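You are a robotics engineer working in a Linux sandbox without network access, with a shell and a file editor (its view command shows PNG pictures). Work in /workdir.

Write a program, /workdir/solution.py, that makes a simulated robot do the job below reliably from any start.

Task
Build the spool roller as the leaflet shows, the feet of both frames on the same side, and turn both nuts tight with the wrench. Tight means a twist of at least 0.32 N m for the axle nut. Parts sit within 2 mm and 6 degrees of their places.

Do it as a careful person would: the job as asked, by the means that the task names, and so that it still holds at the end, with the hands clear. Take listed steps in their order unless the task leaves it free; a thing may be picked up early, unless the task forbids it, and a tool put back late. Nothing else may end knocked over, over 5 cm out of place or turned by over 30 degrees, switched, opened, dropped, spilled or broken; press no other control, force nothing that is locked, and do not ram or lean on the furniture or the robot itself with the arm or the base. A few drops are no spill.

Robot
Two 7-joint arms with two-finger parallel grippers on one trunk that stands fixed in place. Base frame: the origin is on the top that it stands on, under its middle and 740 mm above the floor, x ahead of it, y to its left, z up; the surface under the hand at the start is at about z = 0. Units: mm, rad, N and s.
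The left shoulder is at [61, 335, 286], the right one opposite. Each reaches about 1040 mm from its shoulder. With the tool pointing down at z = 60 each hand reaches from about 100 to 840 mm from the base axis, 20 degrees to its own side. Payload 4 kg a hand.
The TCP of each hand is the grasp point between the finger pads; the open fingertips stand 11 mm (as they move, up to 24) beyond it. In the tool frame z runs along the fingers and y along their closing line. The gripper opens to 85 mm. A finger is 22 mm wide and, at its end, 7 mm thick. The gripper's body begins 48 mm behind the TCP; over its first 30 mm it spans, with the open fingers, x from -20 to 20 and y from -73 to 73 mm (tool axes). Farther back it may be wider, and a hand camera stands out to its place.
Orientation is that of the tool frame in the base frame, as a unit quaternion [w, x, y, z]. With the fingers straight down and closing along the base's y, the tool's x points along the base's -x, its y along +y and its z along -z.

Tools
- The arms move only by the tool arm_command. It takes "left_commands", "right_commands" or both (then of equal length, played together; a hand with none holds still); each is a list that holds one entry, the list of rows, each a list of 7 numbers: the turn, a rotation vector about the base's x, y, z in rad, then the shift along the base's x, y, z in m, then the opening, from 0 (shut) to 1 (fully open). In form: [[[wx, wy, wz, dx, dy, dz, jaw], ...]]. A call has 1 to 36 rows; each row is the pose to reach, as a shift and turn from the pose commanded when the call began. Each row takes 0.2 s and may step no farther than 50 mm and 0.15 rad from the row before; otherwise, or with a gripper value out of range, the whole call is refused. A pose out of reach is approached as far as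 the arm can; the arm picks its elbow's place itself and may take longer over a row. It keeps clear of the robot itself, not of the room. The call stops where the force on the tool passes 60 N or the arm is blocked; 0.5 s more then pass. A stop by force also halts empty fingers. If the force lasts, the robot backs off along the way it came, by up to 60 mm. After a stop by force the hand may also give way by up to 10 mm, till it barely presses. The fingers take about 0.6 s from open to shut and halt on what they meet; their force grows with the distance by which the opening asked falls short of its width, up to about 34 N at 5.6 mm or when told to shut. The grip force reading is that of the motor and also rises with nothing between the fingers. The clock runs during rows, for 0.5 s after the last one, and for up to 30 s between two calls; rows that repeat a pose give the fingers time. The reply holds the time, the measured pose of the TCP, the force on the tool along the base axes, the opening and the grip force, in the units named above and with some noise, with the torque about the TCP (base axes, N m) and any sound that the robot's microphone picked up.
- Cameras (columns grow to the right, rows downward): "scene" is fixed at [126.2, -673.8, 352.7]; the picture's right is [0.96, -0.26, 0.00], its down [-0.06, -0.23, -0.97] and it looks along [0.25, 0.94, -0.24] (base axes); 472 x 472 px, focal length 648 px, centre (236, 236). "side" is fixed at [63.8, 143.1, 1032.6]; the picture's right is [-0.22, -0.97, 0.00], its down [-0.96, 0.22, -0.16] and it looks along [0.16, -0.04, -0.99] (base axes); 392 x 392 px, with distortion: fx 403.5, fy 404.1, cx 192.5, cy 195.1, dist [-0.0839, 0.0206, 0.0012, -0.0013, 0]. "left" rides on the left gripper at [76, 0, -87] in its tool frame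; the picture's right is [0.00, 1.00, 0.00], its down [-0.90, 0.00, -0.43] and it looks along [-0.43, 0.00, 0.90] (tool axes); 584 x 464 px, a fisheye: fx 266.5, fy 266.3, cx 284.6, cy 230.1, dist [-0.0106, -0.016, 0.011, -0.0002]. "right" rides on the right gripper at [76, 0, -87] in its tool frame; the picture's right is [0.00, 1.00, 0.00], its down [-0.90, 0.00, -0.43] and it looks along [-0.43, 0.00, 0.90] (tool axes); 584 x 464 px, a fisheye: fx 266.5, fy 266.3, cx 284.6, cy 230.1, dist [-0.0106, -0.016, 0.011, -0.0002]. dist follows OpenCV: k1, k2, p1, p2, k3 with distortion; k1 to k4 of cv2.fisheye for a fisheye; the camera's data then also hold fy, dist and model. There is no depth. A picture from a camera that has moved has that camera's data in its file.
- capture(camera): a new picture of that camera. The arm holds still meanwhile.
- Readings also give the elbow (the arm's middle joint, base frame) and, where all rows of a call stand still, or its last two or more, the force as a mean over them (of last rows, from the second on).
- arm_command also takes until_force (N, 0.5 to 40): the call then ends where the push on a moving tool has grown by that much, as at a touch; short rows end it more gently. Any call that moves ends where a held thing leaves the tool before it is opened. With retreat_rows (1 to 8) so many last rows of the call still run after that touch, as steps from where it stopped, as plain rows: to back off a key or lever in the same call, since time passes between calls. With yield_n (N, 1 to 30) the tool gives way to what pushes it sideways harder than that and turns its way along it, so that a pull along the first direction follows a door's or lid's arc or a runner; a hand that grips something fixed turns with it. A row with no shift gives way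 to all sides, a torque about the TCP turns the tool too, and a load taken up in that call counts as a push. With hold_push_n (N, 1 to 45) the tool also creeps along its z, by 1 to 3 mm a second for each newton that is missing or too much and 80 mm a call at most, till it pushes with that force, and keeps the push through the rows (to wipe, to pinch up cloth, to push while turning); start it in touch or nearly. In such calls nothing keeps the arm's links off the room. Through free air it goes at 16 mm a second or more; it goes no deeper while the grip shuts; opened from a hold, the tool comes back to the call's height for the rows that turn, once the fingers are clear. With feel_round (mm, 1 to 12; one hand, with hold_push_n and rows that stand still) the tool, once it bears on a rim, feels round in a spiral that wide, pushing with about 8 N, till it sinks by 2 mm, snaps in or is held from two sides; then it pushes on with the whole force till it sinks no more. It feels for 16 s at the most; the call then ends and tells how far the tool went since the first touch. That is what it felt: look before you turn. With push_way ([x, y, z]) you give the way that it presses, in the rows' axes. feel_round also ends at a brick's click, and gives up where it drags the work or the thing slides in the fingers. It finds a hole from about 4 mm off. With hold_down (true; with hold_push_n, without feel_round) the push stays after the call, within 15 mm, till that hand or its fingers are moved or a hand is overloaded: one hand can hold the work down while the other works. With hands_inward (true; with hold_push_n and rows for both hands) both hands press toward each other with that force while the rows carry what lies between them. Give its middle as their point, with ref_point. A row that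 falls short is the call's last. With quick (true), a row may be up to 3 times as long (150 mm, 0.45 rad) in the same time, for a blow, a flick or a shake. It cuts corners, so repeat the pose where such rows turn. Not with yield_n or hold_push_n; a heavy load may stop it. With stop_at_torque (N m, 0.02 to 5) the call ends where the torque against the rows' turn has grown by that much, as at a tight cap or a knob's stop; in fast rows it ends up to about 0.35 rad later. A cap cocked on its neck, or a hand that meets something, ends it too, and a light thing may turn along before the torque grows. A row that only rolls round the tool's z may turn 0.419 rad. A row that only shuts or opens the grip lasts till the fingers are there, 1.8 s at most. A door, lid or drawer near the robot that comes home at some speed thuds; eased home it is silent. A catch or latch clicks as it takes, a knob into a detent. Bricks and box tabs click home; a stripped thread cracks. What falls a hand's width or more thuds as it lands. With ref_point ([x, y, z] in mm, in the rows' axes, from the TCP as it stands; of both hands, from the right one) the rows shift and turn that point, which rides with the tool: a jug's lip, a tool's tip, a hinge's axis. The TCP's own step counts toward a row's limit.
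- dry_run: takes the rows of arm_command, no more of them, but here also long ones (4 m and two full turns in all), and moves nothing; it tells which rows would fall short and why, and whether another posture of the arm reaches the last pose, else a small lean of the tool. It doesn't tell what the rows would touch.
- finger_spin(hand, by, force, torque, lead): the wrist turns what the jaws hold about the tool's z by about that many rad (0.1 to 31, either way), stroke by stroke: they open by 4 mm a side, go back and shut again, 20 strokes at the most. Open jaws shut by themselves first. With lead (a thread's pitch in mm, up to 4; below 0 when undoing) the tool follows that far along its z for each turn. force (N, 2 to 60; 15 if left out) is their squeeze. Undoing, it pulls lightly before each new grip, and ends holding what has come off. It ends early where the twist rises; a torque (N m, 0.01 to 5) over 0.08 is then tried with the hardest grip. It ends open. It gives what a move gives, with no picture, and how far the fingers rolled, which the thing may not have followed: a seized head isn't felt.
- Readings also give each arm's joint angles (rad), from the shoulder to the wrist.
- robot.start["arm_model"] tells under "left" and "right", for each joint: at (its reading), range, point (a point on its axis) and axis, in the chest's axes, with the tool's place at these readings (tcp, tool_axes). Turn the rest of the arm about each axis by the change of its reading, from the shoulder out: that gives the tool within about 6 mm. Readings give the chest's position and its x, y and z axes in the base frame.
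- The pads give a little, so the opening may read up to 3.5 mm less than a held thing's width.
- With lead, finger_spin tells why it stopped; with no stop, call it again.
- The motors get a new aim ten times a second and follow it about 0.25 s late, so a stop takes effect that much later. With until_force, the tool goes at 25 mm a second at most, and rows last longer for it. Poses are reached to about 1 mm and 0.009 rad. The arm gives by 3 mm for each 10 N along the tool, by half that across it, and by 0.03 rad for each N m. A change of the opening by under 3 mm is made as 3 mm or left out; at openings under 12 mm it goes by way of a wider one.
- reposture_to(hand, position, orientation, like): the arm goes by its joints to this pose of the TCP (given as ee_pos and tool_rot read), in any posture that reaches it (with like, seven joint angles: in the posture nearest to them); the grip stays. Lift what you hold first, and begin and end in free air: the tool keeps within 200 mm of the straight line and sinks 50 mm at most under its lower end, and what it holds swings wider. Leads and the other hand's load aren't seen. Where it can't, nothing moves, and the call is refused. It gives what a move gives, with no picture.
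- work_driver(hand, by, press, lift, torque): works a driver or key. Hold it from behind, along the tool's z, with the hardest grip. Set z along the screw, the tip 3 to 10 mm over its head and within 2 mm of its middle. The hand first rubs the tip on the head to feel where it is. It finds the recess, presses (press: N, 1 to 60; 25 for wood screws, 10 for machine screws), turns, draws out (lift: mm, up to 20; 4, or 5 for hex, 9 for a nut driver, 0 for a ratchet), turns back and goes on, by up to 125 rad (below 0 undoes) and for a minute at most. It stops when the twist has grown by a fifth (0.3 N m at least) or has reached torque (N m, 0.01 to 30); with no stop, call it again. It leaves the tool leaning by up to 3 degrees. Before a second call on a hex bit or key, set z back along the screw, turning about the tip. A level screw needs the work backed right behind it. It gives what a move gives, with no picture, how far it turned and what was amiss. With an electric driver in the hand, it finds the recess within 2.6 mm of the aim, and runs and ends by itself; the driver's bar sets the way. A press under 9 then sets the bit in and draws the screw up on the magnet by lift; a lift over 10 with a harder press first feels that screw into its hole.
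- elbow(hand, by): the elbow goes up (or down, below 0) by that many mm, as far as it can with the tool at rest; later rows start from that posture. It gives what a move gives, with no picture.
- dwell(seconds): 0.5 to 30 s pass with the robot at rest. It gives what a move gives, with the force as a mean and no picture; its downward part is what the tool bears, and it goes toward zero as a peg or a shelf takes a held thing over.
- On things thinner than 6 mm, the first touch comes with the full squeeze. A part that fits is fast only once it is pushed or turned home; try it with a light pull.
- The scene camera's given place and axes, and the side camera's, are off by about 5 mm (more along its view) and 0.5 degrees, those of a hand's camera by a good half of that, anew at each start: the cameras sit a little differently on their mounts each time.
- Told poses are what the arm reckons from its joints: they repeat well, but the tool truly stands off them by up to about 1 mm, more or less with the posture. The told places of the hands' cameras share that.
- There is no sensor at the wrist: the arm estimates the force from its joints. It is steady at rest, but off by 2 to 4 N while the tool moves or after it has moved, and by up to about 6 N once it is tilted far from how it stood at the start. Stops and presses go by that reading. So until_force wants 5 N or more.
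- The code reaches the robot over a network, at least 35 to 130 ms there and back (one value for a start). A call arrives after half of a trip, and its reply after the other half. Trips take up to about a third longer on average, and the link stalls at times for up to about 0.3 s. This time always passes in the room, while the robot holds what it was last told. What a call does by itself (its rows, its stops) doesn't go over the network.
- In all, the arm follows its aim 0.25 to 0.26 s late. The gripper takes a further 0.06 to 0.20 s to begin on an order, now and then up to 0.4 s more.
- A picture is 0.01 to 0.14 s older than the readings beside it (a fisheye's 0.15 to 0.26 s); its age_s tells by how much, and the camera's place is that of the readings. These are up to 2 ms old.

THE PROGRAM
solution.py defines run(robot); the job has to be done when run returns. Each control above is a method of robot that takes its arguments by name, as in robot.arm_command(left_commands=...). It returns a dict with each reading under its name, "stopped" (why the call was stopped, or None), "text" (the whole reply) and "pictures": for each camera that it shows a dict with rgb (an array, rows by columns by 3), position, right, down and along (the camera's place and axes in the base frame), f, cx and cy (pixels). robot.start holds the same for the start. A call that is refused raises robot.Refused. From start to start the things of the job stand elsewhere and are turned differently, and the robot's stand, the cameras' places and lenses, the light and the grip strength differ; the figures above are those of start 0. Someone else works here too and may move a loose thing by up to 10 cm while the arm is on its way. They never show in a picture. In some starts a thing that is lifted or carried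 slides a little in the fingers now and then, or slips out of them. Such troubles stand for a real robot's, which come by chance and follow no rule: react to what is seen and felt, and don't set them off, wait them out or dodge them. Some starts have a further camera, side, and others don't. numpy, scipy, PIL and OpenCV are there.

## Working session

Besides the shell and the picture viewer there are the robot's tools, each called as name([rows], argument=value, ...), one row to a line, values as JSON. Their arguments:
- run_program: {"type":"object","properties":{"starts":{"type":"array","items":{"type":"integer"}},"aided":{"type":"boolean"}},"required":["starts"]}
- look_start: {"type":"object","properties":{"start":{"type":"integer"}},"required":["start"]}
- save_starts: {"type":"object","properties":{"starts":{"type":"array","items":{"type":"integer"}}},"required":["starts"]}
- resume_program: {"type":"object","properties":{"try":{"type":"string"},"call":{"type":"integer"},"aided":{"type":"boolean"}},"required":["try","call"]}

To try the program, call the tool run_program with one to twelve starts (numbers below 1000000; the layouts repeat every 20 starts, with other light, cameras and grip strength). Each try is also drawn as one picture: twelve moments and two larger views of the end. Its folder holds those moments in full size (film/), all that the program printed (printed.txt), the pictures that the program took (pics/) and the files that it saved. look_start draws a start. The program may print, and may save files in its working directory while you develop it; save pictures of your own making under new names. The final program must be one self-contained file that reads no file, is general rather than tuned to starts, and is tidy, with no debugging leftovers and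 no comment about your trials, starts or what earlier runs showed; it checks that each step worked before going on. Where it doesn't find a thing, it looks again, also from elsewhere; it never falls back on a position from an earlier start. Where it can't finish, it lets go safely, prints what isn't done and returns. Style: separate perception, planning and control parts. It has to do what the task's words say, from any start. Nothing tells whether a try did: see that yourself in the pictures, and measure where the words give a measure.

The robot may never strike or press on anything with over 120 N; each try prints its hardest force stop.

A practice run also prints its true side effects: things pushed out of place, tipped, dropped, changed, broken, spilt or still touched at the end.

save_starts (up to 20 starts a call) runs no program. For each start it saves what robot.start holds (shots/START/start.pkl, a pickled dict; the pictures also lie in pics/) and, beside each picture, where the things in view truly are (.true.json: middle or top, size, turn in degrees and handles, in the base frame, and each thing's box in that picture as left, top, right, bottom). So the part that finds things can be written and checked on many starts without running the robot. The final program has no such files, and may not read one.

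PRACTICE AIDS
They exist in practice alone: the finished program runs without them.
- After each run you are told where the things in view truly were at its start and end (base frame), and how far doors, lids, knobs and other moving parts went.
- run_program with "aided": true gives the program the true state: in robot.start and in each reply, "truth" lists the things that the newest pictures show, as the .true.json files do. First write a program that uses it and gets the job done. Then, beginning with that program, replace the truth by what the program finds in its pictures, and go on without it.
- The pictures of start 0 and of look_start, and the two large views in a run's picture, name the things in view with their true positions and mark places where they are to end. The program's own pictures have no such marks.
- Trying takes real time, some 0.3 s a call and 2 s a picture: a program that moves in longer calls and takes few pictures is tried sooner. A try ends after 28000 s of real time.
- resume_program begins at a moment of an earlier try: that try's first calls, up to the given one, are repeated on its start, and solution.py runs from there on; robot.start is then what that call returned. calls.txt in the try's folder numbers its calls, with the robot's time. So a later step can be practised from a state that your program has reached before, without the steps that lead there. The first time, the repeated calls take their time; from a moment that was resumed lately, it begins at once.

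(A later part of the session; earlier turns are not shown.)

```bash
cd /workdir && cat src/b_perception.py
```

```text
# ======================================================================================
# Perception
# ======================================================================================

COLOURS = {
    "teal": lambda r, g, b: g - r - 0.7 * np.maximum(b - g, 0),
    "blue": lambda r, g, b: b - np.maximum(g, r),
    "orange": lambda r, g, b: r - 0.7 * g - 0.3 * b,
    "yellow": lambda r, g, b: np.minimum(r, g) - b - abs(r - g),
    "red": lambda r, g, b: r - g - 0.6 * np.maximum(g - b, 0),
    "not blue": lambda r, g, b: np.maximum(g, r) - b,
    "wood": lambda r, g, b: 300 * (r - b) / (r + b + 30),
    "steel": lambda r, g, b: 300 * (b - r) / (r + b + 30),
    "light": lambda r, g, b: (r + g) / 2,
    "dark": lambda r, g, b: -(r + g + b) / 3,
    "dim red": lambda r, g, b: 2 * COLOURS["red"](r, g, b),
}
LEAST_LEVEL = {"yellow": 0.0, "red": 30.0}      # what a feature has to reach just inside an edge
SHADED = {SPACER: replace(SPACER, colour="dark"), BEARING: replace(BEARING, colour="dim red"),
          NUT: replace(NUT, colour="dark", seen=NUT.solid)}      # how parts look between the fingers
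CLEAR_EDGE = 10.0       # fall of a colour feature per pixel that counts as a full edge
FIELD_OF_VIEW = 60 * DEG


class Mount:
    """How a camera sits on its hand: place and axes (as rows) in the tool frame."""

    def __init__(self, picture, tcp, tool):
        self.told_axes = np.array([picture[k] for k in ("right", "down", "along")]) @ tool
        self.axes = self.told_axes
        self.place = (np.array(picture["position"]) - tcp) @ tool


class View:
    """A picture of a hand's fisheye camera, with the pose and opening of that hand."""

    def __init__(self, picture, tcp, width, mount):
        told = np.array([picture[k] for k in ("right", "down", "along")])
        self.tool = Rotation.from_matrix(told.T @ mount.told_axes).as_matrix()
        self.tcp, self.mount = np.array(tcp, float), mount
        self.rgb = np.asarray(picture["rgb"])
        self.focal = np.array([picture["f"], picture["fy"]])
        self.centre = np.array([picture["cx"], picture["cy"]])
        self.bend = np.r_[np.array(picture["dist"], float)[::-1], 1.0]
        fingers = Kind("fingers", "", [], [box(*ranges) for ranges in finger_boxes(width)])
        self.hand = [Body(fingers, self.tcp, self.tool)]
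        self.features = {}

    @property
    def eye(self):
        return self.tcp + self.tool @ self.mount.place

    @property
    def axes(self):
        return self.mount.axes @ self.tool.T

    def project(self, points):
        local = (points - self.eye) @ self.axes.T
        aside = np.maximum(np.hypot(local[..., 0], local[..., 1]), 1e-9)
        angle = np.arctan2(aside, local[..., 2])
        scale = angle * np.polyval(self.bend, np.minimum(angle, 1.5) ** 2) / aside
        return self.centre + self.focal * local[..., :2] * scale[..., None]

    def rays(self, pixels):
        flat = (pixels - self.centre) / self.focal
        angle = bent = np.linalg.norm(flat, axis=-1, keepdims=True)
        for _ in range(4):
            angle = bent / np.polyval(self.bend, angle ** 2)
        return np.concatenate([unit(flat) * np.sin(angle), np.cos(angle)], axis=-1) @ self.axes

    def on_level(self, pixels, z):
        rays = self.rays(pixels)
        return self.eye + rays * (z - self.eye[2]) / np.minimum(rays[..., 2:], -0.05)

    def shows(self, points, others=()):
        """Which points are in the picture and not hidden by the hand or by the other bodies."""
        pixels, rays = self.project(points), unit(points - self.eye)
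        size = np.array(self.rgb.shape[1::-1])
        free = (rays @ self.axes[2] > np.cos(FIELD_OF_VIEW)) & np.all((pixels > 4) & (pixels < size - 5), axis=1)
        distance = np.linalg.norm(points - self.eye, axis=1)
        for body in [*self.hand, *others]:
            corners = body.corners()
            middle = corners.mean(axis=0)
            near = free & (np.linalg.norm(np.cross(rays, middle - self.eye), axis=1)
                           < np.linalg.norm(corners - middle, axis=1).max())
            if near.any():
                free[near] = body.entry(self.eye, rays[near]) > distance[near] - 1.5
        return free

    def feature(self, colour):
        if colour not in self.features:
            smooth = cv2.GaussianBlur(self.rgb.astype(np.float32), (0, 0), 0.7)
            self.features[colour] = COLOURS[colour](*np.moveaxis(smooth, 2, 0))
        return self.features[colour]

    def sample(self, colour, pixels):
        return ndimage.map_coordinates(self.feature(colour), [pixels[..., 1], pixels[..., 0]], order=1, mode="nearest")


@dataclass
class Edges:
    """Silhouette points of a body, each with the edge that was found for it in a view."""
    view: View
    points: np.ndarray
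    normals: np.ndarray
    found: np.ndarray
    strength: np.ndarray
    weight: np.ndarray

    def misses(self, body):
        return np.sum((self.view.project(body.to_world(self.points)) - self.found) * self.normals, axis=1)


def find_edges(body, view, others, reach):
    """Looks across the body's visible silhouette for the fall of its colour, up to reach pixels off."""
    eye = body.to_local(view.eye)
    pixel = np.linalg.norm(eye) / view.focal[0]
    step = pixel * (8 if body.kind is BOARD else 2)
    contours = [(*prism.contour(eye, step), False) for prism in body.kind.seen]
    for rim in body.kind.holes:
        if unit(eye)[2] > 0.7:
            points, tangents, outward, side = rim.contour(eye, step)
            contours.append((points, tangents, -outward, side, True))
    points, tangents, outward, side = (np.concatenate([c[k] for c in contours]) for k in range(4))
    outside, inside = (body.to_world(points + off * pixel * outward) for off in (1.5, -1.5))
    keep = np.concatenate([np.full(len(c[0]), c[4]) for c in contours])
    keep |= np.isinf(body.entry(view.eye, unit(outside - view.eye), body.kind.seen))
    if body.kind.covers:
        for probe in (outside, body.to_world(points)):
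            keep &= body.entry(view.eye, unit(probe - view.eye), body.kind.covers) > np.linalg.norm(probe - view.eye, axis=1)
    keep &= view.shows(np.vstack([outside, inside]), others).reshape(2, -1).all(axis=0)
    points = points[keep]
    pixels = view.project(body.to_world(points))
    along = unit(view.project(body.to_world(points + 0.1 * tangents[keep])) - pixels)
    normals = np.c_[along[:, 1], -along[:, 0]]
    normals *= np.sign(np.sum(normals * (view.project(outside[keep]) - pixels), axis=1))[:, None]

    steps = np.arange(-reach - 1, reach + 1.1, 0.5)
    profile = view.sample(body.kind.colour, pixels[:, None] + steps[:, None] * normals[:, None])
    fall, steps = profile[:, :-2] - profile[:, 2:], steps[1:-1]
    best = 1 + np.argmax((fall * np.exp(-0.5 * (steps / reach) ** 2))[:, 1:-1], axis=1)
    before, peak, after = (fall[np.arange(len(fall)), best + k] for k in (-1, 0, 1))
    shift = steps[best] + np.clip(0.25 * (after - before) / np.maximum(2 * peak - before - after, 1e-3), -0.5, 0.5)
    level = profile[np.arange(len(fall)), best - 1]
    strength = np.clip(peak / CLEAR_EDGE, 0, 1) * (level > LEAST_LEVEL.get(body.kind.colour, -np.inf))
    blurred = (side[keep] > 0.5 * pixel) & (side[keep] < 4 * pixel)     # two edges that run into one
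    return Edges(view, points, normals, pixels + shift[:, None] * normals, strength,
                 strength ** 2 * np.where(blurred, 0.15, 1))


def moved(body, change):
    return replace(body, place=body.place + change[:3], axes=turn(change[3:6]) @ body.axes)


def settle(misses_at, start, weights, reach):
    """Robust least squares for unknowns that are scaled to a plausible size of one about zero."""
    x = start.copy()
    for _ in range(3):
        misses = misses_at(x)
        slopes = np.array([(misses_at(x + step) - misses) / 1e-3 for step in np.eye(len(x)) * 1e-3]).T
        trust = weights / (1 + (3 * misses / reach) ** 2)
        x -= np.linalg.solve(slopes.T @ (trust[:, None] * slopes) + np.eye(len(x)), slopes.T @ (trust * misses) + x)
    return x


def fit(body, views, slack, others=(), reaches=(6, 3, 2), riders=()):
    """Moves a body till its silhouettes lie on the edges in the views, and scores the match from 0 to 1.

    slack tells how far it may plausibly shift along and turn about x, y and z. Riders move with it."""
    def group(trial):
        carrier = moved(body, trial * slack)
        return [carrier] + [rider.carried_by(carrier) for rider in riders]

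    def misses_at(trial):
        there = group(trial)
        return np.concatenate([e.misses(there[k]) for k, e in edges])

    x, slack = np.zeros(6), np.array(slack, float)
    for reach in reaches:
        members = group(x)
        edges = [(k, find_edges(member, view, [*others, *members[:k], *members[k + 1:]], reach))
                 for k, member in enumerate(members) for view in views]
        edges = [(k, e) for k, e in edges if len(e.points) >= 8]
        if not edges:
            return replace(body, score=0.0)
        x = settle(misses_at, x, np.concatenate([e.weight for _, e in edges]), reach)
    strength = np.concatenate([e.strength for _, e in edges])
    return replace(group(x)[0], score=np.mean(strength * np.exp(-0.5 * misses_at(x) ** 2)))


def calibrate(mount, views, bodies, others):
    """Corrects a camera's mount so that views from all round agree on where these level bodies lie."""
    place, axes = mount.place, mount.axes

    def apply(x):
        mount.place, mount.axes = place + 2 * x[:3], axes @ turn(0.3 * DEG * x[3:6])
        return [moved(body, [5 * dx, 5 * dy, 0, 0, 0, 0.02 * spin])
                for body, (dx, dy, spin, _) in zip(bodies, x[6:].reshape(-1, 4))]

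    x = np.zeros(6 + 4 * len(bodies))
    for reach in (9, 5, 3, 2, 2):
        edges = [(k, find_edges(body, view, others, reach)) for k, body in enumerate(apply(x)) for view in views]

        def misses_at(trial):
            there = apply(trial)
            return np.concatenate([e.misses(there[k]) + 0.3 * trial[9 + 4 * k] for k, e in edges])
        x = settle(misses_at, x, np.concatenate([e.weight for _, e in edges]), reach)
    return apply(x)


def patches(view, colour, board):
    """The pixels of each patch in which a colour stands out from its surroundings."""
    feature = view.feature(colour)
    if colour in ("yellow", "red", "steel"):
        around = cv2.medianBlur(np.clip(feature + 128, 0, 255).astype(np.uint8), 61) - 128.0
        if colour == "yellow":      # against the table, the board's wood is yellowish too
            around = np.maximum(around, ndimage.maximum_filter(around, 61) - 10)
        mask = feature - around > (np.maximum(-0.35 * around, 10) if colour == "steel" else 24)
    else:
        mask = feature / (view.rgb.max(axis=2) + 30.0) > {"orange": 0.42, "blue": 0.13, "teal": 0.08}[colour]
    if colour == "steel":
        mask[rows, columns] = beyond_board(board, view.on_level(np.c_[columns, rows], BOARD_TOP)) < -2
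    bridge = np.ones((9, 9) if colour == "teal" else (3, 3))       # an axle may cross its frame
    labels = cv2.connectedComponents(cv2.morphologyEx(mask.astype(np.uint8), cv2.MORPH_CLOSE, bridge))[1]
    groups = ndimage.value_indices(labels, ignore_value=0).values()
    return [np.c_[columns, rows].astype(float) for rows, columns in groups if len(rows) >= 10]


def lying_guesses(kind, middle, yaw=0.0):
    return [Body(kind, middle, turn_z(yaw + k * 45 * DEG) @ turn_y(90 * DEG)) for k in range(4)]


def guesses(kind, view, pixels, board):
    """The poses in which a part of this kind, on the board or on the table, could make this patch."""
    size = np.ptp(kind.corners, axis=0)
    face = np.mean([(prism.low + prism.high) / 2 for prism in kind.seen])
    floors = (BOARD_TOP, 0.0) if board else (BOARD_TOP,)
    for floor, lying in itertools.product(floors, (False, True) if kind in (SPACER, ROLLER) else (False,)):
        z = floor + (kind.width if lying else kind.height) / 2
        points = view.on_level(pixels, z + face)
        middle = at_height(points.mean(axis=0), z)
        if board and (beyond_board(board, middle) > 5 if floor else not -5 < beyond_board(board, middle) < 220):
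            continue
        long = np.linalg.eigh(np.cov(points[:, :2].T))[1][:, 1]
        along, yaw = (points - middle)[:, :2] @ long, heading(long)
        if not (0.7 if size[0] > 100 else 0.25) < np.ptp(along) / np.hypot(size[0], kind.height) < 1.6:
            continue
        if lying:
            yield from lying_guesses(kind, middle, yaw)
        elif kind is SPANNER:
            for inset in (-8, 1, 10, 19):
                yield Body(kind, middle + way(yaw) * (along.min() + inset), turn_z(yaw))
                yield Body(kind, middle + way(yaw) * (along.max() - inset), turn_z(yaw + np.pi))
        elif kind in (AXLE_FRAME, SIDE_FRAME):
            yield from (Body(kind, middle + turn_z(a) @ [0, 8, 0], turn_z(a)) for a in (yaw, yaw + np.pi))
        else:
            yield from (Body(kind, middle, turn_z(a * DEG)) for a in ((0, 20, 40) if kind is NUT else (0,)))


def slack_of(body, shift=4.0, lift=0.0):
    """How a part may differ from a guess: a lying roller may also rest aslant on an edge."""
    if body.kind is ROLLER and not body.upright:
        return shift, shift, 5 * lift, 0.1 * lift, 0.1 * lift, 0.2
    spins = not body.upright or body.kind not in (SPACER, BEARING, ROLLER)
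    return shift, shift, lift, 0, 0, 0.2 * spins


def best_of(bodies):
    return max(bodies, key=lambda body: body.score, default=None)


def spacer_attitude(spacer, views, board, others):
    """Refits a spacer as standing or as lying, by whether its dark bore shows from above."""
    view = max(views, key=lambda v: v.shows(spacer.place[None], others)[0] * unit(v.eye - spacer.place)[2])
    floor = floor_under(board, spacer.place)
    standing = Body(SPACER, at_height(spacer.place, floor + SPACER.height / 2), np.eye(3))
    face = fit(standing, [view], slack_of(standing, 2), others, (4, 2))
    rim, bore = (view.sample("light", view.project(face.place + circle(r, 12) + 4 * UP)) for r in (5.4, 2))
    on_peg = any(apart(board.to_world([x, y, 0]), face.place) < 4 for x, y, *_ in SPACER.holders)
    if on_peg or np.median(rim) - bore.mean() > 20:
        return fit(face, views, slack_of(face, 2), others, (3, 2))
    lying = lying_guesses(SPACER, at_height(face.place, floor + SPACER.width / 2))
    return best_of(fit(body, views, slack_of(body, 2), others, (4, 3, 2)) for body in lying)


def overlap(body, other):
    """Whether a body's middle lies in another one, or so close to it that both cannot be there."""
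    local = other.to_local(body.place)
    return any(np.max(p.normals @ local - p.offsets) < 3.5 for p in other.kind.solid if p is not PLANK)


def search(kind, views, board, others, least=0.55):
    """All parts of a kind that the views show apart from the other bodies, the best match first."""
    found = []
    for view in views:
        for pixels in patches(view, kind.colour, board):
            ray = view.rays(pixels.mean(axis=0, keepdims=True))
            if any(np.isfinite(body.entry(view.eye, ray)[0]) for body in [*found, *view.hand, *others]
                   if body.kind in (kind, view.hand[0].kind)):
                continue
            trials = [fit(body, [view], slack_of(body), others, (6, 3)) for body in guesses(kind, view, pixels, board)]
            trials = sorted((t for t in trials if t.score > 0.4), key=lambda t: -t.score)[:6]
            best = best_of(fit(t, views, slack_of(t, 2, 0.3), others, (3, 2)) for t in trials)
            if best and best.score > least and not any(overlap(best, body) for body in others):
                found.append(spacer_attitude(best, views, board, others) if kind is SPACER else best)
    found.sort(key=lambda body: -body.score)
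    return [body for k, body in enumerate(found)
            if all(apart(body.place, better.place) > 0.8 * max(kind.width, 13) for better in found[:k])]


def board_under(frame, views, others):
    """The board, whose nest in the middle holds the axle frame."""
    guess = Body(BOARD, at_height(frame.place, BOARD_TOP / 2), turn_z(frame.yaw))
    return fit(guess, views, (5, 5, 0, 0, 0, 0.02), others)


@dataclass
class Slope:
    """A board that leans, as the leaflet does: its foot line and how it rises behind that."""
    foot: np.ndarray
    back: np.ndarray
    rise: float
    half_width: float

    def heights(self, points, top=290.0):
        depth = (points - self.foot) @ self.back
        inside = (abs((points - self.foot) @ np.cross(UP, self.back)) < self.half_width) & (depth < 1.3 * top / self.rise)
        return np.where(inside, np.clip(depth * self.rise, 0, top), 0)


def raised_points(views, board):
    """Marks that stand above the table beside the board, triangulated from pairs of views."""
    sift, points = cv2.SIFT_create(1500), [np.zeros((0, 3))]
    marks = [(view, *sift.detectAndCompute(cv2.cvtColor(view.rgb, cv2.COLOR_RGB2GRAY), None)) for view in views]
    for (a, keys_a, looks_a), (b, keys_b, looks_b) in itertools.combinations(marks, 2):
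        pairs = [m for m, n in cv2.BFMatcher().knnMatch(looks_a, looks_b, k=2) if m.distance < 0.8 * n.distance]
        if np.linalg.norm(a.eye - b.eye) < 50 or not pairs:
            continue
        from_a = a.rays(np.array([keys_a[m.queryIdx].pt for m in pairs]))
        from_b = b.rays(np.array([keys_b[m.trainIdx].pt for m in pairs]))
        across = np.cross(from_a, from_b)
        spread = np.maximum(np.linalg.norm(across, axis=1), 1e-6)
        distance = np.sum(np.cross(b.eye - a.eye, from_b) * across, axis=1) / spread ** 2
        good = (spread > 0.12) & (distance > 100) & (distance < 700) & (abs(across @ (b.eye - a.eye)) < 2 * spread)
        points.append(a.eye + from_a[good] * distance[good, None])
    points = np.vstack(points)
    return points[(points[:, 2] > 10) & (points[:, 2] < 300) & (beyond_board(board, points) > 15)]


def find_leaflet(views, board):
    """The leaflet's face, as the steep plane that holds most of the raised marks."""
    points, best = raised_points(views, board), np.zeros((0, 3))
    chance = np.random.default_rng(0)
    for _ in range(600 if len(points) > 10 else 0):
        a, b, c = points[chance.choice(len(points), 3, replace=False)]
        normal = unit(np.cross(b - a, c - a))
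        on = abs((points - a) @ normal) < 3
        if 0.2 < abs(normal[2]) < 0.85 and on.sum() > len(best):
            best = points[on]
    if len(best) < 25:
        return None
    middle = np.median(best, axis=0)
    best = best[np.linalg.norm(best - middle, axis=1) < 350]
    middle = best.mean(axis=0)
    normal = np.linalg.eigh(np.cov(best.T))[1][:, 0]
    normal *= np.sign(normal[2])
    back, rise = -unit(at_height(normal, 0)), np.hypot(*normal[:2]) / normal[2]
    side = np.cross(UP, back)
    left, right = np.percentile((best - middle) @ side, [1, 99])
    foot = at_height(middle, 0) - back * middle[2] / rise + side * (left + right) / 2
    return Slope(foot, back, rise, max(right - left, 420) / 2 + 45)


class Scene:
    """What is known of the table: board, axle frame, leaflet, the loose parts and those mounted."""

    def __init__(self):
        self.board = self.frame = self.leaflet = None
        self.loose = []
        self.mounted = []       # in the frame's own axes
        self.emptied = []       # holders whose part has been taken

    def bodies(self, without=None):
        fixed = [self.board, self.frame] + [part.carried_by(self.frame) for part in self.mounted] if self.frame else []
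        return [body for body in fixed + self.loose if body is not without]

    def parts(self, kind):
        return [body for body in self.loose if body.kind is kind]

    def due(self, kind):
        """How many parts of a kind are still to be used."""
        total = sum(len(places) for step, _, places in STEPS if step is kind) or 1
        return total - sum(part.kind is kind for part in self.mounted)

    def seat(self, kind, z, x):
        """A part as it would sit on the frame, in the frame's own axes."""
        return Body(kind, np.array([x, 0, z - BOARD_TOP - AXLE_FRAME.height / 2]), np.eye(3))

    def holder(self, kind, holder):
        x, y, z, yaw = holder
        return Body(kind, at_height(self.board.to_world([x, y, 0]), z), turn_z(self.board.yaw + yaw))

    def move_frame(self, frame):
        """Takes the frame to be there; the board and what lies on it go with it."""
        def along(body):
            return body.within(self.frame).carried_by(frame)
        for part in self.loose:
            if beyond_board(self.board, part.place) < 0:
                part.place, part.axes = along(part).place, along(part).axes
        self.board, self.frame = along(self.board), frame

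    def find_frame(self, views):
        """Finds the axle frame and the board under it anywhere in the views; tells whether that worked."""
        frames = [fit(guess, views, (2, 2, 0, 0, 0, 0.02), (), (3, 2), self.mounted)
                  for guess in search(AXLE_FRAME, views, None, [], 0.4)]
        frame = best_of(frames)
        board = board_under(frame, views, []) if frame and frame.score > 0.5 else None
        if board is None or board.score < 0.3:
            return False
        if self.frame:
            self.move_frame(frame)
        self.frame, self.board = frame, board
        return True

    def refit_frame(self, view, others=()):
        """Corrects the frame's place by a close view of it and of what it carries; tells whether it is still there."""
        frame = fit(self.frame, [view], (2, 2, 0, 0, 0, 0.015), [*self.loose, *others], riders=self.mounted)
        if frame.score > 0.45:
            self.move_frame(frame)
        return frame.score > 0.45

    def find_parts(self, kind, views):
        """Looks for missing parts of a kind, on their holders and elsewhere."""
        for holder in kind.holders:
            guess = self.holder(kind, holder)
            if holder not in self.emptied and all(apart(guess.place, part.place) > 8 for part in self.parts(kind)):
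                part = fit(guess, views, slack_of(guess, 2), self.bodies(), (3, 2))
                self.loose += [part] if part.score > 0.45 and apart(part.place, guess.place) < 4 else []
        missing = self.due(kind) - len(self.parts(kind))
        if missing > 0:
            self.loose += self.search(kind, views, self.bodies())[:missing]

    def search(self, kind, views, others):
        found = search(kind, views, self.board, others)
        return [part for part in found if self.leaflet is None or self.leaflet.heights(part.place) < 25]

    def look_again(self, part, view):
        """Refits a loose part to a fresh view, or finds where it has gone; None if the view does not show it."""
        others = self.bodies(without=part)
        seen = fit(part, [view], slack_of(part, 3), others)
        if part.kind is SPACER and (min(part.score, seen.score) < 0.35 or apart(seen.place, part.place) > 2.5):
            seen = spacer_attitude(seen, [view], self.board, others)
        if seen.score < (0.35 if part.kind in (SPACER, SPANNER) else 0.45):
            seen = min(self.search(part.kind, [view], others), key=lambda body: apart(body.place, part.place), default=None)
        self.loose = [body for body in self.loose if body is not part] + ([seen] if seen else [])
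        return seen

    def follow_rollers(self, view):
        """Standing rollers are tall enough to be in the hand's way: notes one that is no longer where it was."""
        known = self.parts(ROLLER)
        for new in self.search(ROLLER, [view], self.bodies()) if known else ():
            scores = [fit(old, [view], slack_of(old, 2), self.bodies(without=old)).score for old in known]
            gone = [old for old, score in zip(known, scores) if score < 0.4 and apart(old.place, new.place) < 130]
            if gone and new.score > 0.7:
                gone[0].place, gone[0].axes = new.place, new.axes

    def in_hand(self, held, view):
        """Where in the tool frame a held part is seen to be. Of a small one only a slide along the fingers shows well."""
        hand, long = view.hand[0], held.kind in (SIDE_FRAME, SPANNER)
        part = replace(held, kind=SHADED.get(held.kind, held.kind)).carried_by(hand)
        slack = (2, 2, 2, 0, 0, 0.02) if long else (0.3, 0.3, 2, 0, 0, 0)
        seen = best_of(fit(replace(part, place=part.place + by * hand.axes[:, 2]), [view], slack, self.bodies(), (4, 2))
                       for by in (0, -4, 4, -8, 8, 12)).within(hand)
        slide = seen.place[2] - held.place[2] - 0.5
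        if seen.score < 0.45 or not (long or abs(slide) > 1.5):
            return held
        return seen if long else replace(held, place=held.place + slide * UP)

    def height_over(self, seat, view):
        """How far above its seat a part sits on the axle; None if the view shows none there."""
        part, others = seat.carried_by(self.frame), self.bodies()
        if part.kind is NUT:
            part = replace(part, kind=replace(NUT, colour="not blue", seen=[disc(7, -3.25, 3.25)]))
        rises = np.arange(0, AXLE_TIP + part.kind.height / 2 - part.place[2], 5)
        best = best_of(fit(replace(part, place=part.place + rise * UP), [view], (0.15, 0.15, 3, 0, 0, 0), others, (3, 2))
                       for rise in rises)
        return best.place[2] - part.place[2] if best.score > 0.45 else None

    def take(self, part):
        self.loose.remove(part)
        self.emptied += [h for h in part.kind.holders if apart(self.holder(part.kind, h).place, part.place) < 5]
```

```bash
cd /workdir && cat dev/z_dev.py dev/y1.py dev/lg.sh dev/rl.py dev/ed.py build.sh; ls runs | tail -30; nproc
```

```text
# ---- development hooks
import os, sys, pickle, time, traceback
np.set_printoptions(precision=2, suppress=True, linewidth=250)
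START = int(os.getcwd().split('start')[-1].split('_')[0]) if 'start' in os.getcwd() else 0
DEV = dict(t=0, job=None, truth=[], looks=[], line=[], recov=0, calls=0)
LOG = open('log.txt', 'w', buffering=1)
def log(*a): print('%6.1f' % DEV['t'], *a, file=LOG)
def brief(s): DEV['line'].append(s); log('##', s)
def chain():
    f, out = sys._getframe(2), []
    while f and len(out) < 4:
        n = f.f_code.co_name
        if n not in ('follow', 'move', 'play', 'w', '<listcomp>') and not n.startswith('_'): out.append(n)
        f = f.f_back
    return '<'.join(out)
class Abort(Exception): pass
T0 = time.time(); WALL = 90 * 60
_read, _play = Arm.read, Arm.play
def _pl(self, rows, **o):
    DEV['aim'] = self.aim + rows[-1][1]; _play(self, rows, **o)
Arm.play = _pl
def _r(self, reply):
    DEV['t'] = reply.get('t', 0); DEV['calls'] += 1; _read(self, reply); p = self.pose; DEV['reply'] = reply
    extra = [l for l in reply.get('text', '').split('\n') if l and not l.startswith(('t:', 'left_', 'right_', 'chest', 'stopped', 'truth'))]
    log(self.side[0], chain(), self.place, 'y%.1f t%.1f r%.0f' % (p.yaw / DEG, p.tilt / DEG, self.roll / DEG), 'd', np.round(self.place - DEV.get('aim', self.place), 1), 'F', self.force, 'T', self.torque, 'w', self.width, (self.stopped or '')[:90], extra or '', 'W%.0f' % (time.time() - T0))
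    if time.time() - T0 > WALL: raise Abort()
Arm.read = _r
def snap(b): return b and (b.kind.name, b.place.copy(), b.axes.copy(), b.score)
def _look(self):
    self.read(self.robot.dwell(seconds=0.5)); r = self.robot.capture(camera=self.side); pic = r['pictures'][self.side]
    tr = r.get('truth') or []; DEV['truth'] = tr['things'] if isinstance(tr, dict) else tr; sc = DEV['job'].scene
    DEV['looks'].append(dict(side=self.side, t=DEV['t'], why=chain(), tcp=self.place, w=self.width, pic={k: v for k, v in pic.items() if k != 'rgb'}, mount=dict(self.mount.__dict__),
        frame=snap(sc.frame), board=snap(sc.board), loose=[snap(b) for b in sc.loose], mounted=[snap(b) for b in sc.mounted], held=snap(self.held), truth=DEV['truth'], leaflet=sc.leaflet and sc.leaflet.__dict__))
    pickle.dump(DEV['looks'], open('looks.pkl', 'wb')); log('look', len(DEV['looks']) - 1)
    return View(pic, self.place, self.width, self.mount)
Arm.look = _look
TN = {'spacer': 'axle spacer', 'roller': 'flanged roller', 'bearing': 'skate bearing', 'nut': 'axle nut', 'side frame': 'side frame', 'spanner': 'spanner', 'axle frame': 'axle frame'}
def vs(b):
    c = b.to_world([76 if b.kind is SPANNER else 0, -9 if b.kind in (SIDE_FRAME, AXLE_FRAME) else 0, 52 * (b.kind is AXLE_FRAME)])
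    T = [t for t in DEV['truth'] if t['name'] == TN[b.kind.name]]
    t = min(T, key=lambda t: np.linalg.norm(c - t['centre']), default=None)
    return f'{b.kind.name} {b.place} {"up" if b.upright else "lying"} s{b.score:.2f}' + (f' truth-est {t["centre"] - c} tilt {t["tilt"]}' if t else '')
def wrapm(cls, name, after):
    f = getattr(cls, name)
    def w(self, *a, **k):
        r = f(self, *a, **k); after(self, r, *a); return r
    setattr(cls, name, w)
wrapm(Scene, 'look_again', lambda s, r, p, v: log('look_again', r and vs(r), r and 'moved %.1f' % apart(r.place, p.place)) or ((r is None or apart(r.place, p.place) > 6) and brief('MOVED(%s)' % (r and round(apart(r.place, p.place))))))
wrapm(Scene, 'refit_frame', lambda s, r, *a: log('refit', r, vs(s.frame), 'yaw %.2f' % (s.frame.yaw / DEG)) or (r or brief('NOFRAME')))
wrapm(Scene, 'in_hand', lambda s, r, h, v: log('in_hand', h.place, '->', r.place, vs(r.carried_by(v.hand[0]))) or (np.linalg.norm(r.place - h.place) > 1.5 and brief('HAND%.1f' % np.linalg.norm(r.place - h.place))))
wrapm(Scene, 'height_over', lambda s, r, seat, v: log('height', vs(replace(seat.carried_by(s.frame)))) or brief('h-' if r is None else 'h%.1f' % r))
wrapm(Job, 'survey', lambda s, r: [log('part', vs(b)) for b in s.scene.loose] and log(s.scene.leaflet) or brief('found%d%s' % (len(s.scene.loose), '' if s.scene.leaflet else ' NOLEAFLET')))
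wrapm(Job, 'calibrate', lambda s, r, v: log('mount', s.arm.mount.place, turn_vector(s.arm.mount.told_axes.T @ s.arm.mount.axes) / DEG))
wrapm(Job, 'feel_for', lambda s, r, g, *e: (apart(r.place, g.place) > 0.1 or e[-1] != 'axle') and brief('PROBE%s%.1f' % (e[-1][0], apart(r.place, g.place))))
wrapm(Job, 'push_home', lambda s, r, *a: brief('f%.1f' % r))
wrapm(Job, 'centre_roller', lambda s, r, *a: brief('CENTRE'))
wrapm(Arm, 'press', lambda s, r, *a: log('press ended %.2f' % r))
_pick = Job.pick
def _p(self, part, g):
    brief(f'|{g.arm.side[0]}{part.kind.name[:4]}{"" if g.direct else "*"}' + (f'/{g.pose.tilt / DEG:.0f}' if g.pose.tilt else '')); log('grasp', g.pose, g.held.place, g.cost); _pick(self, part, g)
Job.pick = _p
_recover = Job.recover
def _rec(self, trouble):
    brief(f'[{trouble}]'); DEV['recov'] += 1
    if DEV['recov'] > MAX_RECOV: raise Abort()
    _recover(self, trouble)
Job.recover = _rec
_init = Job.__init__
def _i(self, robot): DEV['job'] = self; _init(self, robot)
Job.__init__ = _i
MAX_RECOV = 5
_run, _print = run, print
def print(*a, **k): _print(*a, **k) if k else log('PRINT', *a) or (a[0].startswith('Trying') or brief(a[0][:70]))
def run(robot):
    t0 = time.time()
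    try: _run(robot)
    except Abort: brief('ABORT')
    except Exception: brief(traceback.format_exc()[-700:])
    _print(' '.join(DEV['line']), 't=%.0f wall=%.0f' % (DEV['t'], time.time() - t0))
# experiment: nut and spanner variants
def _turn_tight(self, pivot):
    arm = self.arm; free = arm.twist_about(pivot); out = []; y0 = arm.pose.yaw
    limit = 2.0 if self.tight and START % 2 else 0.7
    for _ in range(70):
        arm.follow([arm.aimed.turned(-0.04, pivot)] * 2)
        out.append('%.2f:%.2f' % (wrap(y0 - arm.pose.yaw), arm.twist_about(pivot) - free)); log('twist', out[-1], '%.2f lag %.3f' % (arm.twist_about(pivot), wrap(arm.pose.yaw - arm.aimed.yaw)))
        if arm.twist_about(pivot) - free > limit or wrap(y0 - arm.pose.yaw) > 2.0: break
    brief('twist ' + out[-1]); arm.look()
    arm.follow([arm.aimed.turned(0.06, pivot)] * 2)
Job.turn_tight = _turn_tight
_spin = Arm.spin
def _s(self, angle, step=ROLL_ROW, **o):
    if o:
        slow = DEV.get('turned', 0) > 27 and START % 3
        o = dict(stop_at_torque=(0.1, 0.07, 0.12)[START % 3]); step = 0.14 if slow else step
        if slow: angle = min(angle, 35.9 * 0.14)
    try: r = _spin(self, angle, step, **o)
    except self.robot.Refused as e:
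        brief('REFUSED ' + str(e)[:150]); r = _spin(self, np.clip(angle, -3, 3), 0.14, **o)
    if o:
        DEV['turned'] = DEV.get('turned', 0) + r; log('turned', DEV['turned'])
        if self.stopped: brief('snug%.1f' % DEV['turned']); DEV['turned'] = 0
    return r
Arm.spin = _s
#!/bin/bash
# lg.sh run_start from to
sed -E 's/\["(right|left) joints allow[^"]*"\]//; s/<mount|<build|<run//g; s/ +/ /g; s/\[ /[/g; s/ \]/]/g' /workdir/runs/$1/log.txt | awk -v a=$2 -v b=$3 '$1>=a && $1<=b' | cut -c1-${4:-200}
"""reload looks of a real run"""
from ds import *
S=globals(); src(S,'a-e')
KINDS={k.name:k for k in (AXLE_FRAME,SIDE_FRAME,SPACER,ROLLER,BEARING,NUT,SPANNER,BOARD)}
def body(s): return s and Body(KINDS[s[0]],s[1].copy(),s[2].copy(),s[3])
class Run:
    def __init__(s,name):
        s.d='/workdir/runs/'+name; s.L=pickle.load(open(s.d+'/looks.pkl','rb')); s.st=int(name.split('start')[1])
        fs=sorted(glob.glob(s.d+'/pics/*.png')); s.fs=[f for f in fs if not os.path.basename(f).startswith('000_')]
    def view(s,k):
        l=s.L[k]; m=Mount.__new__(Mount); m.__dict__.update(l['mount'])
        return View(dict(l['pic'],rgb=cv2.imread(s.fs[k])[...,::-1].copy()),l['tcp'],l['w'],m)
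    def scene(s,k):
        l=s.L[k]; sc=Scene(); sc.frame,sc.board=body(l['frame']),body(l['board']); sc.loose=[body(b) for b in l['loose']]; sc.mounted=[body(b) for b in l['mounted']]
        sc.leaflet=l['leaflet'] and Slope(**l['leaflet']); return sc
    def held(s,k): return body(s.L[k]['held'])
    def planner(s,k):
        st=pickle.load(open(f'/workdir/shots/{s.st%20}/start.pkl','rb'))
        class R: start=st
        arms=[Arm(R,h) for h in('right','left')]
        for a in arms: a.calibrated=True; a.roll=np.pi; a.resting=a.side!=s.L[k]['side']
        return Planner(s.scene(k),arms)
    def truth(s,k,name): return [t for t in s.L[k]['truth'] if name in t['name']]
def sub(path, old, new):
    path='/workdir/src/'+{'a':'a_geometry.py','b':'b_perception.py','c':'c_planning.py','d':'d_control.py','e':'e_job.py'}[path] if len(path)==1 else path
    s=open(path).read(); assert s.count(old)==1,(path,old,s.count(old)); open(path,'w').write(s.replace(old,new))
def between(path, a, b, new):
    path='/workdir/src/'+{'a':'a_geometry.py','b':'b_perception.py','c':'c_planning.py','d':'d_control.py','e':'e_job.py'}[path] if len(path)==1 else path
    s=open(path).read(); assert s.count(a)==1,(a,s.count(a)); i=s.index(a); j=s.index(b,i+1) if b else len(s); open(path,'w').write(s[:i]+new+s[j:])
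#!/bin/bash
# ./build.sh [extra files...]  -> solution.py
cd /workdir
python3 - "$@" <<'P'
import glob,sys
parts=[open(f).read().strip('\n') for f in sorted(glob.glob('src/[a-e]_*.py'))+sys.argv[1:]]
open('solution.py','w').write('\n\n\n'.join(parts)+'\n')
P
python3 -m py_compile solution.py && wc -l solution.py
008_start110
008_start111
009_start120
009_start121
009_start122
009_start123
009_start124
009_start125
009_start126
009_start127
009_start128
009_start129
009_start130
009_start131
010_start0
010_start11
010_start20
010_start31
011_start140
011_start141
011_start142
011_start143
011_start144
011_start145
011_start146
011_start147
011_start148
011_start149
011_start150
011_start151
2
```

```bash
cd /workdir && dev/lg.sh 011_start144 150 262 170 | grep -v "^[0-9. ]* look [0-9]" | head -120
```

```text
 150.0 r go<push_home<send_home<attempt [300.4 -37.6 111.4] y-225.0 t34.0 r49 d [-0.3 -0.2 -0.4] F [0.9 -0.7 -1.1] T [0.11 0.05 0.12] w 22.8 W310
 151.0 r nudge<grip<push_home<send_home [300.4 -37.6 111.4] y-225.0 t34.0 r49 d [-0.2 -0.2 -0.3] F [1. -0.6 -1.2] T [0.09 0.06 0.12] w 10.8 W311
 155.2 r press<push<push_home<send_home [300.2 -37.8 62.9] y-225.2 t34.1 r45 d [5.7 7.3 29.2] F [-2.1 0.5 3.7] T [-0.06 -0.13 0.13] w 10.8 stopped in row 18 (right hand):
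 155.2 press ended -0.84
 156.2 r go<leave_push<push_home<send_home [301.7 -36.7 69.9] y-224.6 t34.0 r47 d [1. 0.7 -1.] F [3.6 -1. 0.2] T [0.13 0.47 -0.25] w 10.8 W335
 157.1 r go<leave_push<push_home<send_home [300.8 -37.8 71.] y-225.3 t33.6 r47 d [0.1 -0.4 0.1] F [-1.3 -0.3 -0.4] T [0.09 -0.03 0.05] w 10.8 W337
 158.1 r nudge<grip<leave_push<push_home [300.7 -37.9 70.9] y-225.2 t33.9 r46 d [-0. -0.4 -0.] F [0. -0.9 -1.5] T [0.11 -0.04 0.08] w 22.8 W338
 159.6 r go<rise<clear_axle<leave_push [299.9 -37.9 166.1] y-225.2 t33.9 r52 d [-0.8 -0.4 -0.1] F [0.5 -1.4 -0.3] T [0.24 0.07 -0.04] w 22.8 W340
 159.6 ## f-0.8
 162.7 r travel<take<fetch<attempt [288.8 76.7 120.1] y-240.3 t0.1 r67 d [0.2 -0.7 -0.] F [0.3 0.6 -1.] T [-0.07 0.07 0.17] w 32.8 W343
 163.8 r take<fetch<attempt [288.8 76.9 120.5] y-240.3 t0.1 r67 d [0.2 -0.5 0.4] F [0.3 0.6 -0.8] T [-0.08 0.07 0.17] w 32.8 W344
 163.8 look_again bearing [289.55 77.7 22.5] up s0.98 truth-est [0.45 0.3 0.5] tilt 0 moved 1.0
 163.8 ## |rbear
 163.8 grasp Pose(place=array([289.55, 77.7 , 44.15]), yaw=np.float64(2.356194490192345), tilt=np.float64(0.0)) [0. 0. 21.65] 0.02546481478174019
 165.8 r go<pick<take<fetch [289. 78.4 121.] y-225.0 t-0.2 r80 d [-0.6 0.7 0.5] F [0.3 -0.9 0.5] T [0.13 0.08 0.02] w 32.8 W350
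 169.7 r touch<pick<take<fetch [290. 77.6 43.6] y-225.0 t-0.2 r81 d [0.4 -0.1 -0.5] F [0.1 -2. -0.1] T [0.17 0.06 0.24] w 32.8 W354
 170.8 r nudge<grip<pick<take [290. 77.7 43.7] y-225.0 t-0.2 r81 d [0.4 0. -0.4] F [0.3 -2. 0.] T [0.19 0.08 0.24] w 21.2 W358
 172.2 r go<rise<pick<take [289.7 77.9 59.8] y-225.0 t-0.2 r81 d [0.1 0.2 0.1] F [0.3 -1.1 -0.8] T [0.21 -0.01 -0.11] w 21.2 W361
 175.4 r travel<hover<thread_on<attempt [303.8 -140.9 164.4] y-240.0 t0.3 r87 d [-0.6 -0. -0.2] F [0.3 -0.5 -3.1] T [0.23 0.15 0.06] w 21.2 W367
 176.4 r hover<thread_on<attempt [303.8 -140.7 164.3] y-240.0 t0.3 r87 d [-0.6 0.2 -0.3] F [0.3 -0.5 -3.] T [0.23 0.14 0.05] w 21.2 W370
 176.4 refit True axle frame [304.16 -90.41 18.36] up s0.93 truth-est [0.84 0.47 -0.36] tilt 0 yaw -89.58
 176.4 in_hand [-0.31 0. 21.1] -> [-0.31 0. 21.1] bearing [303.64 -140.51 143.2] up s0.98 truth-est [0.36 0.51 -0.2] tilt 0
 177.5 r go<thread_on<attempt [304.8 -140.8 154.6] y-240.0 t0.2 r88 d [0.1 -0.1 -0.] F [-0.9 0.3 -0.9] T [0.06 -0.1 0.18] w 21.2 W373
 179.7 r press<thread_on<attempt [304.4 -141.4 137.5] y-239.9 t-0.4 r90 d [4.2 2.9 6.4] F [3.5 0.5 12.9] T [0.15 0.12 0.23] w 21.2 W382
 180.8 r press<thread_on<attempt [304.8 -141.2 137.5] y-239.9 t-0.3 r90 d [0.1 -0.5 0.] F [-1.1 -0.7 -1.2] T [0.12 0. 0.2] w 21.2 W387
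 180.8 press ended -11.10
 181.7 r nudge<grip<release<thread_on [304.8 -141.2 137.4] y-239.9 t-0.3 r90 d [0.1 -0.5 -0.1] F [-0.6 -1.1 -1.] T [0.12 -0.03 0.19] w 31.2 W390
 182.9 r go<rise<clear_axle<thread_on [305. -140.8 164.3] y-239.9 t-0.3 r88 d [0.3 -0.1 0.1] F [-2.1 -0.2 0.8] T [0.14 -0.23 0.02] w 31.2 W392
 183.9 r inspect [304.9 -140.9 164.1] y-240.0 t-0.3 r88 d [0.2 -0.2 -0.1] F [-2.1 -0.2 0.9] T [0.14 -0.24 0.02] w 31.2 W393
 183.9 refit True axle frame [304.27 -90.51 18.36] up s0.88 truth-est [0.73 0.52 -0.36] tilt 0 yaw -89.94
 183.9 height bearing [304.32 -140.51 33.86] up s0.00 truth-est [0.68 -0.49 82.14] tilt 0
 183.9 ## h81.7
 188.0 r travel<reach_over<push_home<send_home [304.2 -140.8 164.4] y-150.0 t0.1 r172 d [-0.1 -0.3 0.3] F [-2. -1.1 -0.7] T [0.16 -0.25 0.07] w 11.2 W401
 188.9 r go<push_home<send_home<attempt [304.6 -140.4 153.1] y-150.0 t0.1 r172 d [0.3 0.1 0.2] F [-1. -0.2 -1.6] T [-0.01 -0.18 0.23] w 11.2 W402
 192.3 r press<push_home<send_home<attempt [304. -140.5 89.5] y-150.0 t0.4 r172 d [2.8 2.5 5.5] F [2.1 2.2 11.4] T [0.09 0.08 0.11] w 11.2 W420
 193.3 r press<push_home<send_home<attempt [303.9 -140.5 89.6] y-150.0 t-0.2 r172 d [-0.4 0. 0.1] F [-0.6 -1.4 -0.5] T [0.29 0.02 0.11] w 11.2 W424
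 193.3 press ended 5.60
 194.3 r go<leave_push<push_home<send_home [304.4 -139.7 97.] y-150.0 t-0.2 r171 d [0.1 0.8 -0.6] F [-0.9 -0.5 -0.4] T [0.17 -0.05 -0.06] w 11.2 W426
 195.2 r nudge<grip<leave_push<push_home [304.4 -139.8 96.9] y-150.1 t-0.2 r171 d [0.1 0.5 -0.5] F [-0.8 -0.5 -0.4] T [0.17 -0.05 -0.05] w 23.2 W427
 196.6 r go<rise<clear_axle<leave_push [304.4 -140.2 164.2] y-150.1 t-0.1 r172 d [0.1 0.1 0.] F [-1.2 -0.9 0.6] T [0.07 -0.06 -0.09] w 23.2 W429
 200.4 r rest<use<reach_over<push_home [328.7 -524.4 519.7] y-215.2 t0.1 r185 d [-0.4 0.2 -0.3] F [-1. -1.5 0.3] T [0.21 -0.12 0.07] w 23.2 W433
 205.6 l travel<look_from<calibrate<use [388.2 247.2 296.7] y51.8 t0.1 r70 d [-0.1 -0.5 0.5] F [-1.1 -1.1 0.3] T [0.28 -0.2 -0.1] w 85.2 W438
 208.0 l travel<look_from<calibrate<use [355.1 159. 224.9] y-0.1 t-0.2 r43 d [0.2 -0.3 -0.1] F [-0.4 -0.4 -0.3] T [0.31 0.02 -0.23] w 85.2 W440
 209.0 l look_from<calibrate<use<reach_over [355.2 159.1 225.2] y0.0 t-0.2 r43 d [0.3 -0.2 0.2] F [-0.4 -0.3 -0.3] T [0.29 0.03 -0.23] w 85.2 W441
 211.1 l travel<look_from<calibrate<use [355.2 -1. 225.3] y0.1 t-0.1 r67 d [0.1 -0.3 0.3] F [0.6 -2.2 -0.3] T [0.43 0.13 0.12] w 85.2 W446
 212.2 l look_from<calibrate<use<reach_over [355.3 -0.7 225.4] y0.1 t-0.1 r67 d [0.2 0. 0.4] F [0.7 -1.9 -0.2] T [0.38 0.14 0.11] w 85.2 W447
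 214.4 l travel<look_from<calibrate<use [355. -170.5 224.3] y0.1 t0.3 r75 d [-0.3 0.2 -0.7] F [-1.5 -0.8 -0.2] T [0.21 -0.05 0.] w 85.2 W451
 215.4 l look_from<calibrate<use<reach_over [355.1 -170.3 224.6] y0.1 t0.2 r75 d [-0.2 0.4 -0.4] F [-1.5 -0.8 0.] T [0.2 -0.09 0.01] w 85.2 W452
 218.1 l travel<look_from<calibrate<use [332.8 -257. 224.7] y44.9 t-0.0 r118 d [-0.3 -0. -0.3] F [-1.2 0.4 0.6] T [0.13 -0.21 -0.16] w 85.2 W456
 219.2 l look_from<calibrate<use<reach_over [332.9 -256.9 225.1] y44.9 t-0.0 r118 d [-0.2 0.1 0.1] F [-1.1 0.4 0.6] T [0.13 -0.19 -0.15] w 85.2 W458
 221.3 l travel<calibrate<use<reach_over [333.2 -82.9 200.1] y14.2 t0.1 r89 d [-0.1 0.1 0.1] F [-0.5 -0.9 0.5] T [0.16 -0.19 -0.04] w 85.2 W462
 222.4 l calibrate<use<reach_over<push_home [333.3 -82.8 200.2] y14.4 t0.1 r89 d [-0. 0.2 0.2] F [-0.7 -0.7 0.7] T [0.13 -0.22 -0.07] w 85.2 W463
 225.7 l travel<calibrate<use<reach_over [304.6 -90.1 165.] y-265.2 t-0.2 r163 d [0.3 0.4 0.] F [-0.7 -1.5 0.6] T [0.38 -0.02 -0.07] w 85.2 W467
 226.8 l calibrate<use<reach_over<push_home [304.7 -90.1 165.] y-265.2 t-0.2 r163 d [0.4 0.4 0.] F [-0.6 -1.5 0.7] T [0.39 0. -0.03] w 85.2 W468
 230.3 l travel<calibrate<use<reach_over [264.4 -90.8 200.5] y-179.5 t0.0 r242 d [0.1 0.1 0.5] F [0. 0.3 -0.9] T [0.2 -0.2 -0.11] w 85.2 W474
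 231.4 l calibrate<use<reach_over<push_home [264.5 -90.8 200.3] y-179.7 t0.0 r242 d [0.2 0.1 0.3] F [0.2 0.4 -0.8] T [0.15 -0.15 -0.11] w 85.2 W475
 234.7 l travel<calibrate<use<reach_over [304.7 -90.7 165.2] y-99.2 t0.1 r307 d [0.4 -0.2 0.2] F [-1.8 -0.5 0.9] T [0.29 -0.11 -0.15] w 85.2 W480
 235.8 l calibrate<use<reach_over<push_home [304.7 -90.7 165.4] y-99.3 t0.1 r307 d [0.4 -0.2 0.4] F [-1.6 -0.4 0.8] T [0.27 -0.06 -0.16] w 85.2 W481
 235.8 mount [79.73 3.73 -88.9] [-0.07 0.15 0.01]
 240.5 l travel<reach_over<push_home<send_home [300.5 -138.1 166.] y-210.1 t34.3 r263 d [0.1 0.1 -0.2] F [-2.2 -1.7 -0.9] T [0.36 -0.35 -0.25] w 23.2 W487
 242.5 l go<push_home<send_home<attempt [300.3 -138.2 105.7] y-210.1 t34.3 r271 d [-0.1 0. 0.1] F [-2.3 -1.1 1.2] T [0.53 -0.09 -0.09] w 23.2 W489
 243.4 l nudge<grip<push_home<send_home [300.3 -138.3 105.8] y-210.1 t33.9 r270 d [-0.1 -0.1 0.2] F [-1.2 -1. 0.7] T [0.51 -0.04 -0.17] w 11.2 W490
 247.8 l press<push<push_home<send_home [299.2 -137.5 63.5] y-209.7 t34.4 r273 d [3.3 -8.1 29.8] F [-3.8 -1.3 5.1] T [0.55 -0.07 -0.13] w 7.6 stopped in row 19 (left hand
 247.8 press ended -0.24
 248.8 l go<leave_push<push_home<send_home [300.6 -138.5 68.5] y-210.2 t33.5 r272 d [0.2 -0.3 -3.] F [-3.3 -3.1 -2.7] T [0.57 0.04 -0.16] w 8.0 W523
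 249.7 l go<leave_push<push_home<send_home [301.5 -138. 73.2] y-210.2 t33.9 r272 d [1.1 0.2 1.7] F [-0.7 -2.4 0.4] T [0.66 -0.08 -0.16] w 7.6 W530
 250.7 l nudge<grip<leave_push<push_home [301.4 -138. 73.2] y-210.2 t33.9 r272 d [-0.1 0. 0.] F [-0.7 -2.3 0.9] T [0.65 -0.09 -0.16] w 23.6 W533
 252.2 l go<rise<clear_axle<leave_push [300.7 -137.4 166.9] y-210.2 t33.9 r261 d [-0.8 0.6 0.7] F [-0.7 -2.8 -0.5] T [0.63 -0.1 -0.12] w 23.6 W535
 252.2 ## f-0.2
 256.1 l travel<take<fetch<attempt [371.4 -145.5 130.4] y-150.1 t0.0 r261 d [0.2 -0.3 0.3] F [-1.4 -1. 1.] T [0.2 -0.07 -0.1] w 48.4 W539
 257.2 l take<fetch<attempt [371.4 -145.5 130.4] y-150.2 t0.1 r261 d [0.2 -0.3 0.3] F [-1.4 -1.1 1.2] T [0.23 -0.05 -0.1] w 48.4 W540
 257.2 look_again roller [371.3 -145.13 48.05] up s0.84 truth-est [-0.3 1.13 -0.05] tilt 0 moved 0.1
 257.2 ## |lroll
 257.2 grasp Pose(place=array([371.3 , -145.13, 85.09]), yaw=np.float64(3.6651914291880923), tilt=np.float64(0.0)) [0. 0. 37.05] 0.01939971279624171
 258.9 l go<pick<take<fetch [371.4 -145.5 130.4] y-150.2 t0.1 r261 d [0.1 -0.4 0.] F [-1.2 -1. 1.2] T [0.21 -0.02 -0.1] w 48.4 W544
 261.7 l touch<pick<take<fetch [371.6 -145. 85.3] y-150.2 t0.1 r261 d [0.3 0.1 0.2] F [-0.5 -0.4 0.7] T [0.23 -0.19 0.1] w 48.4 W547
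```

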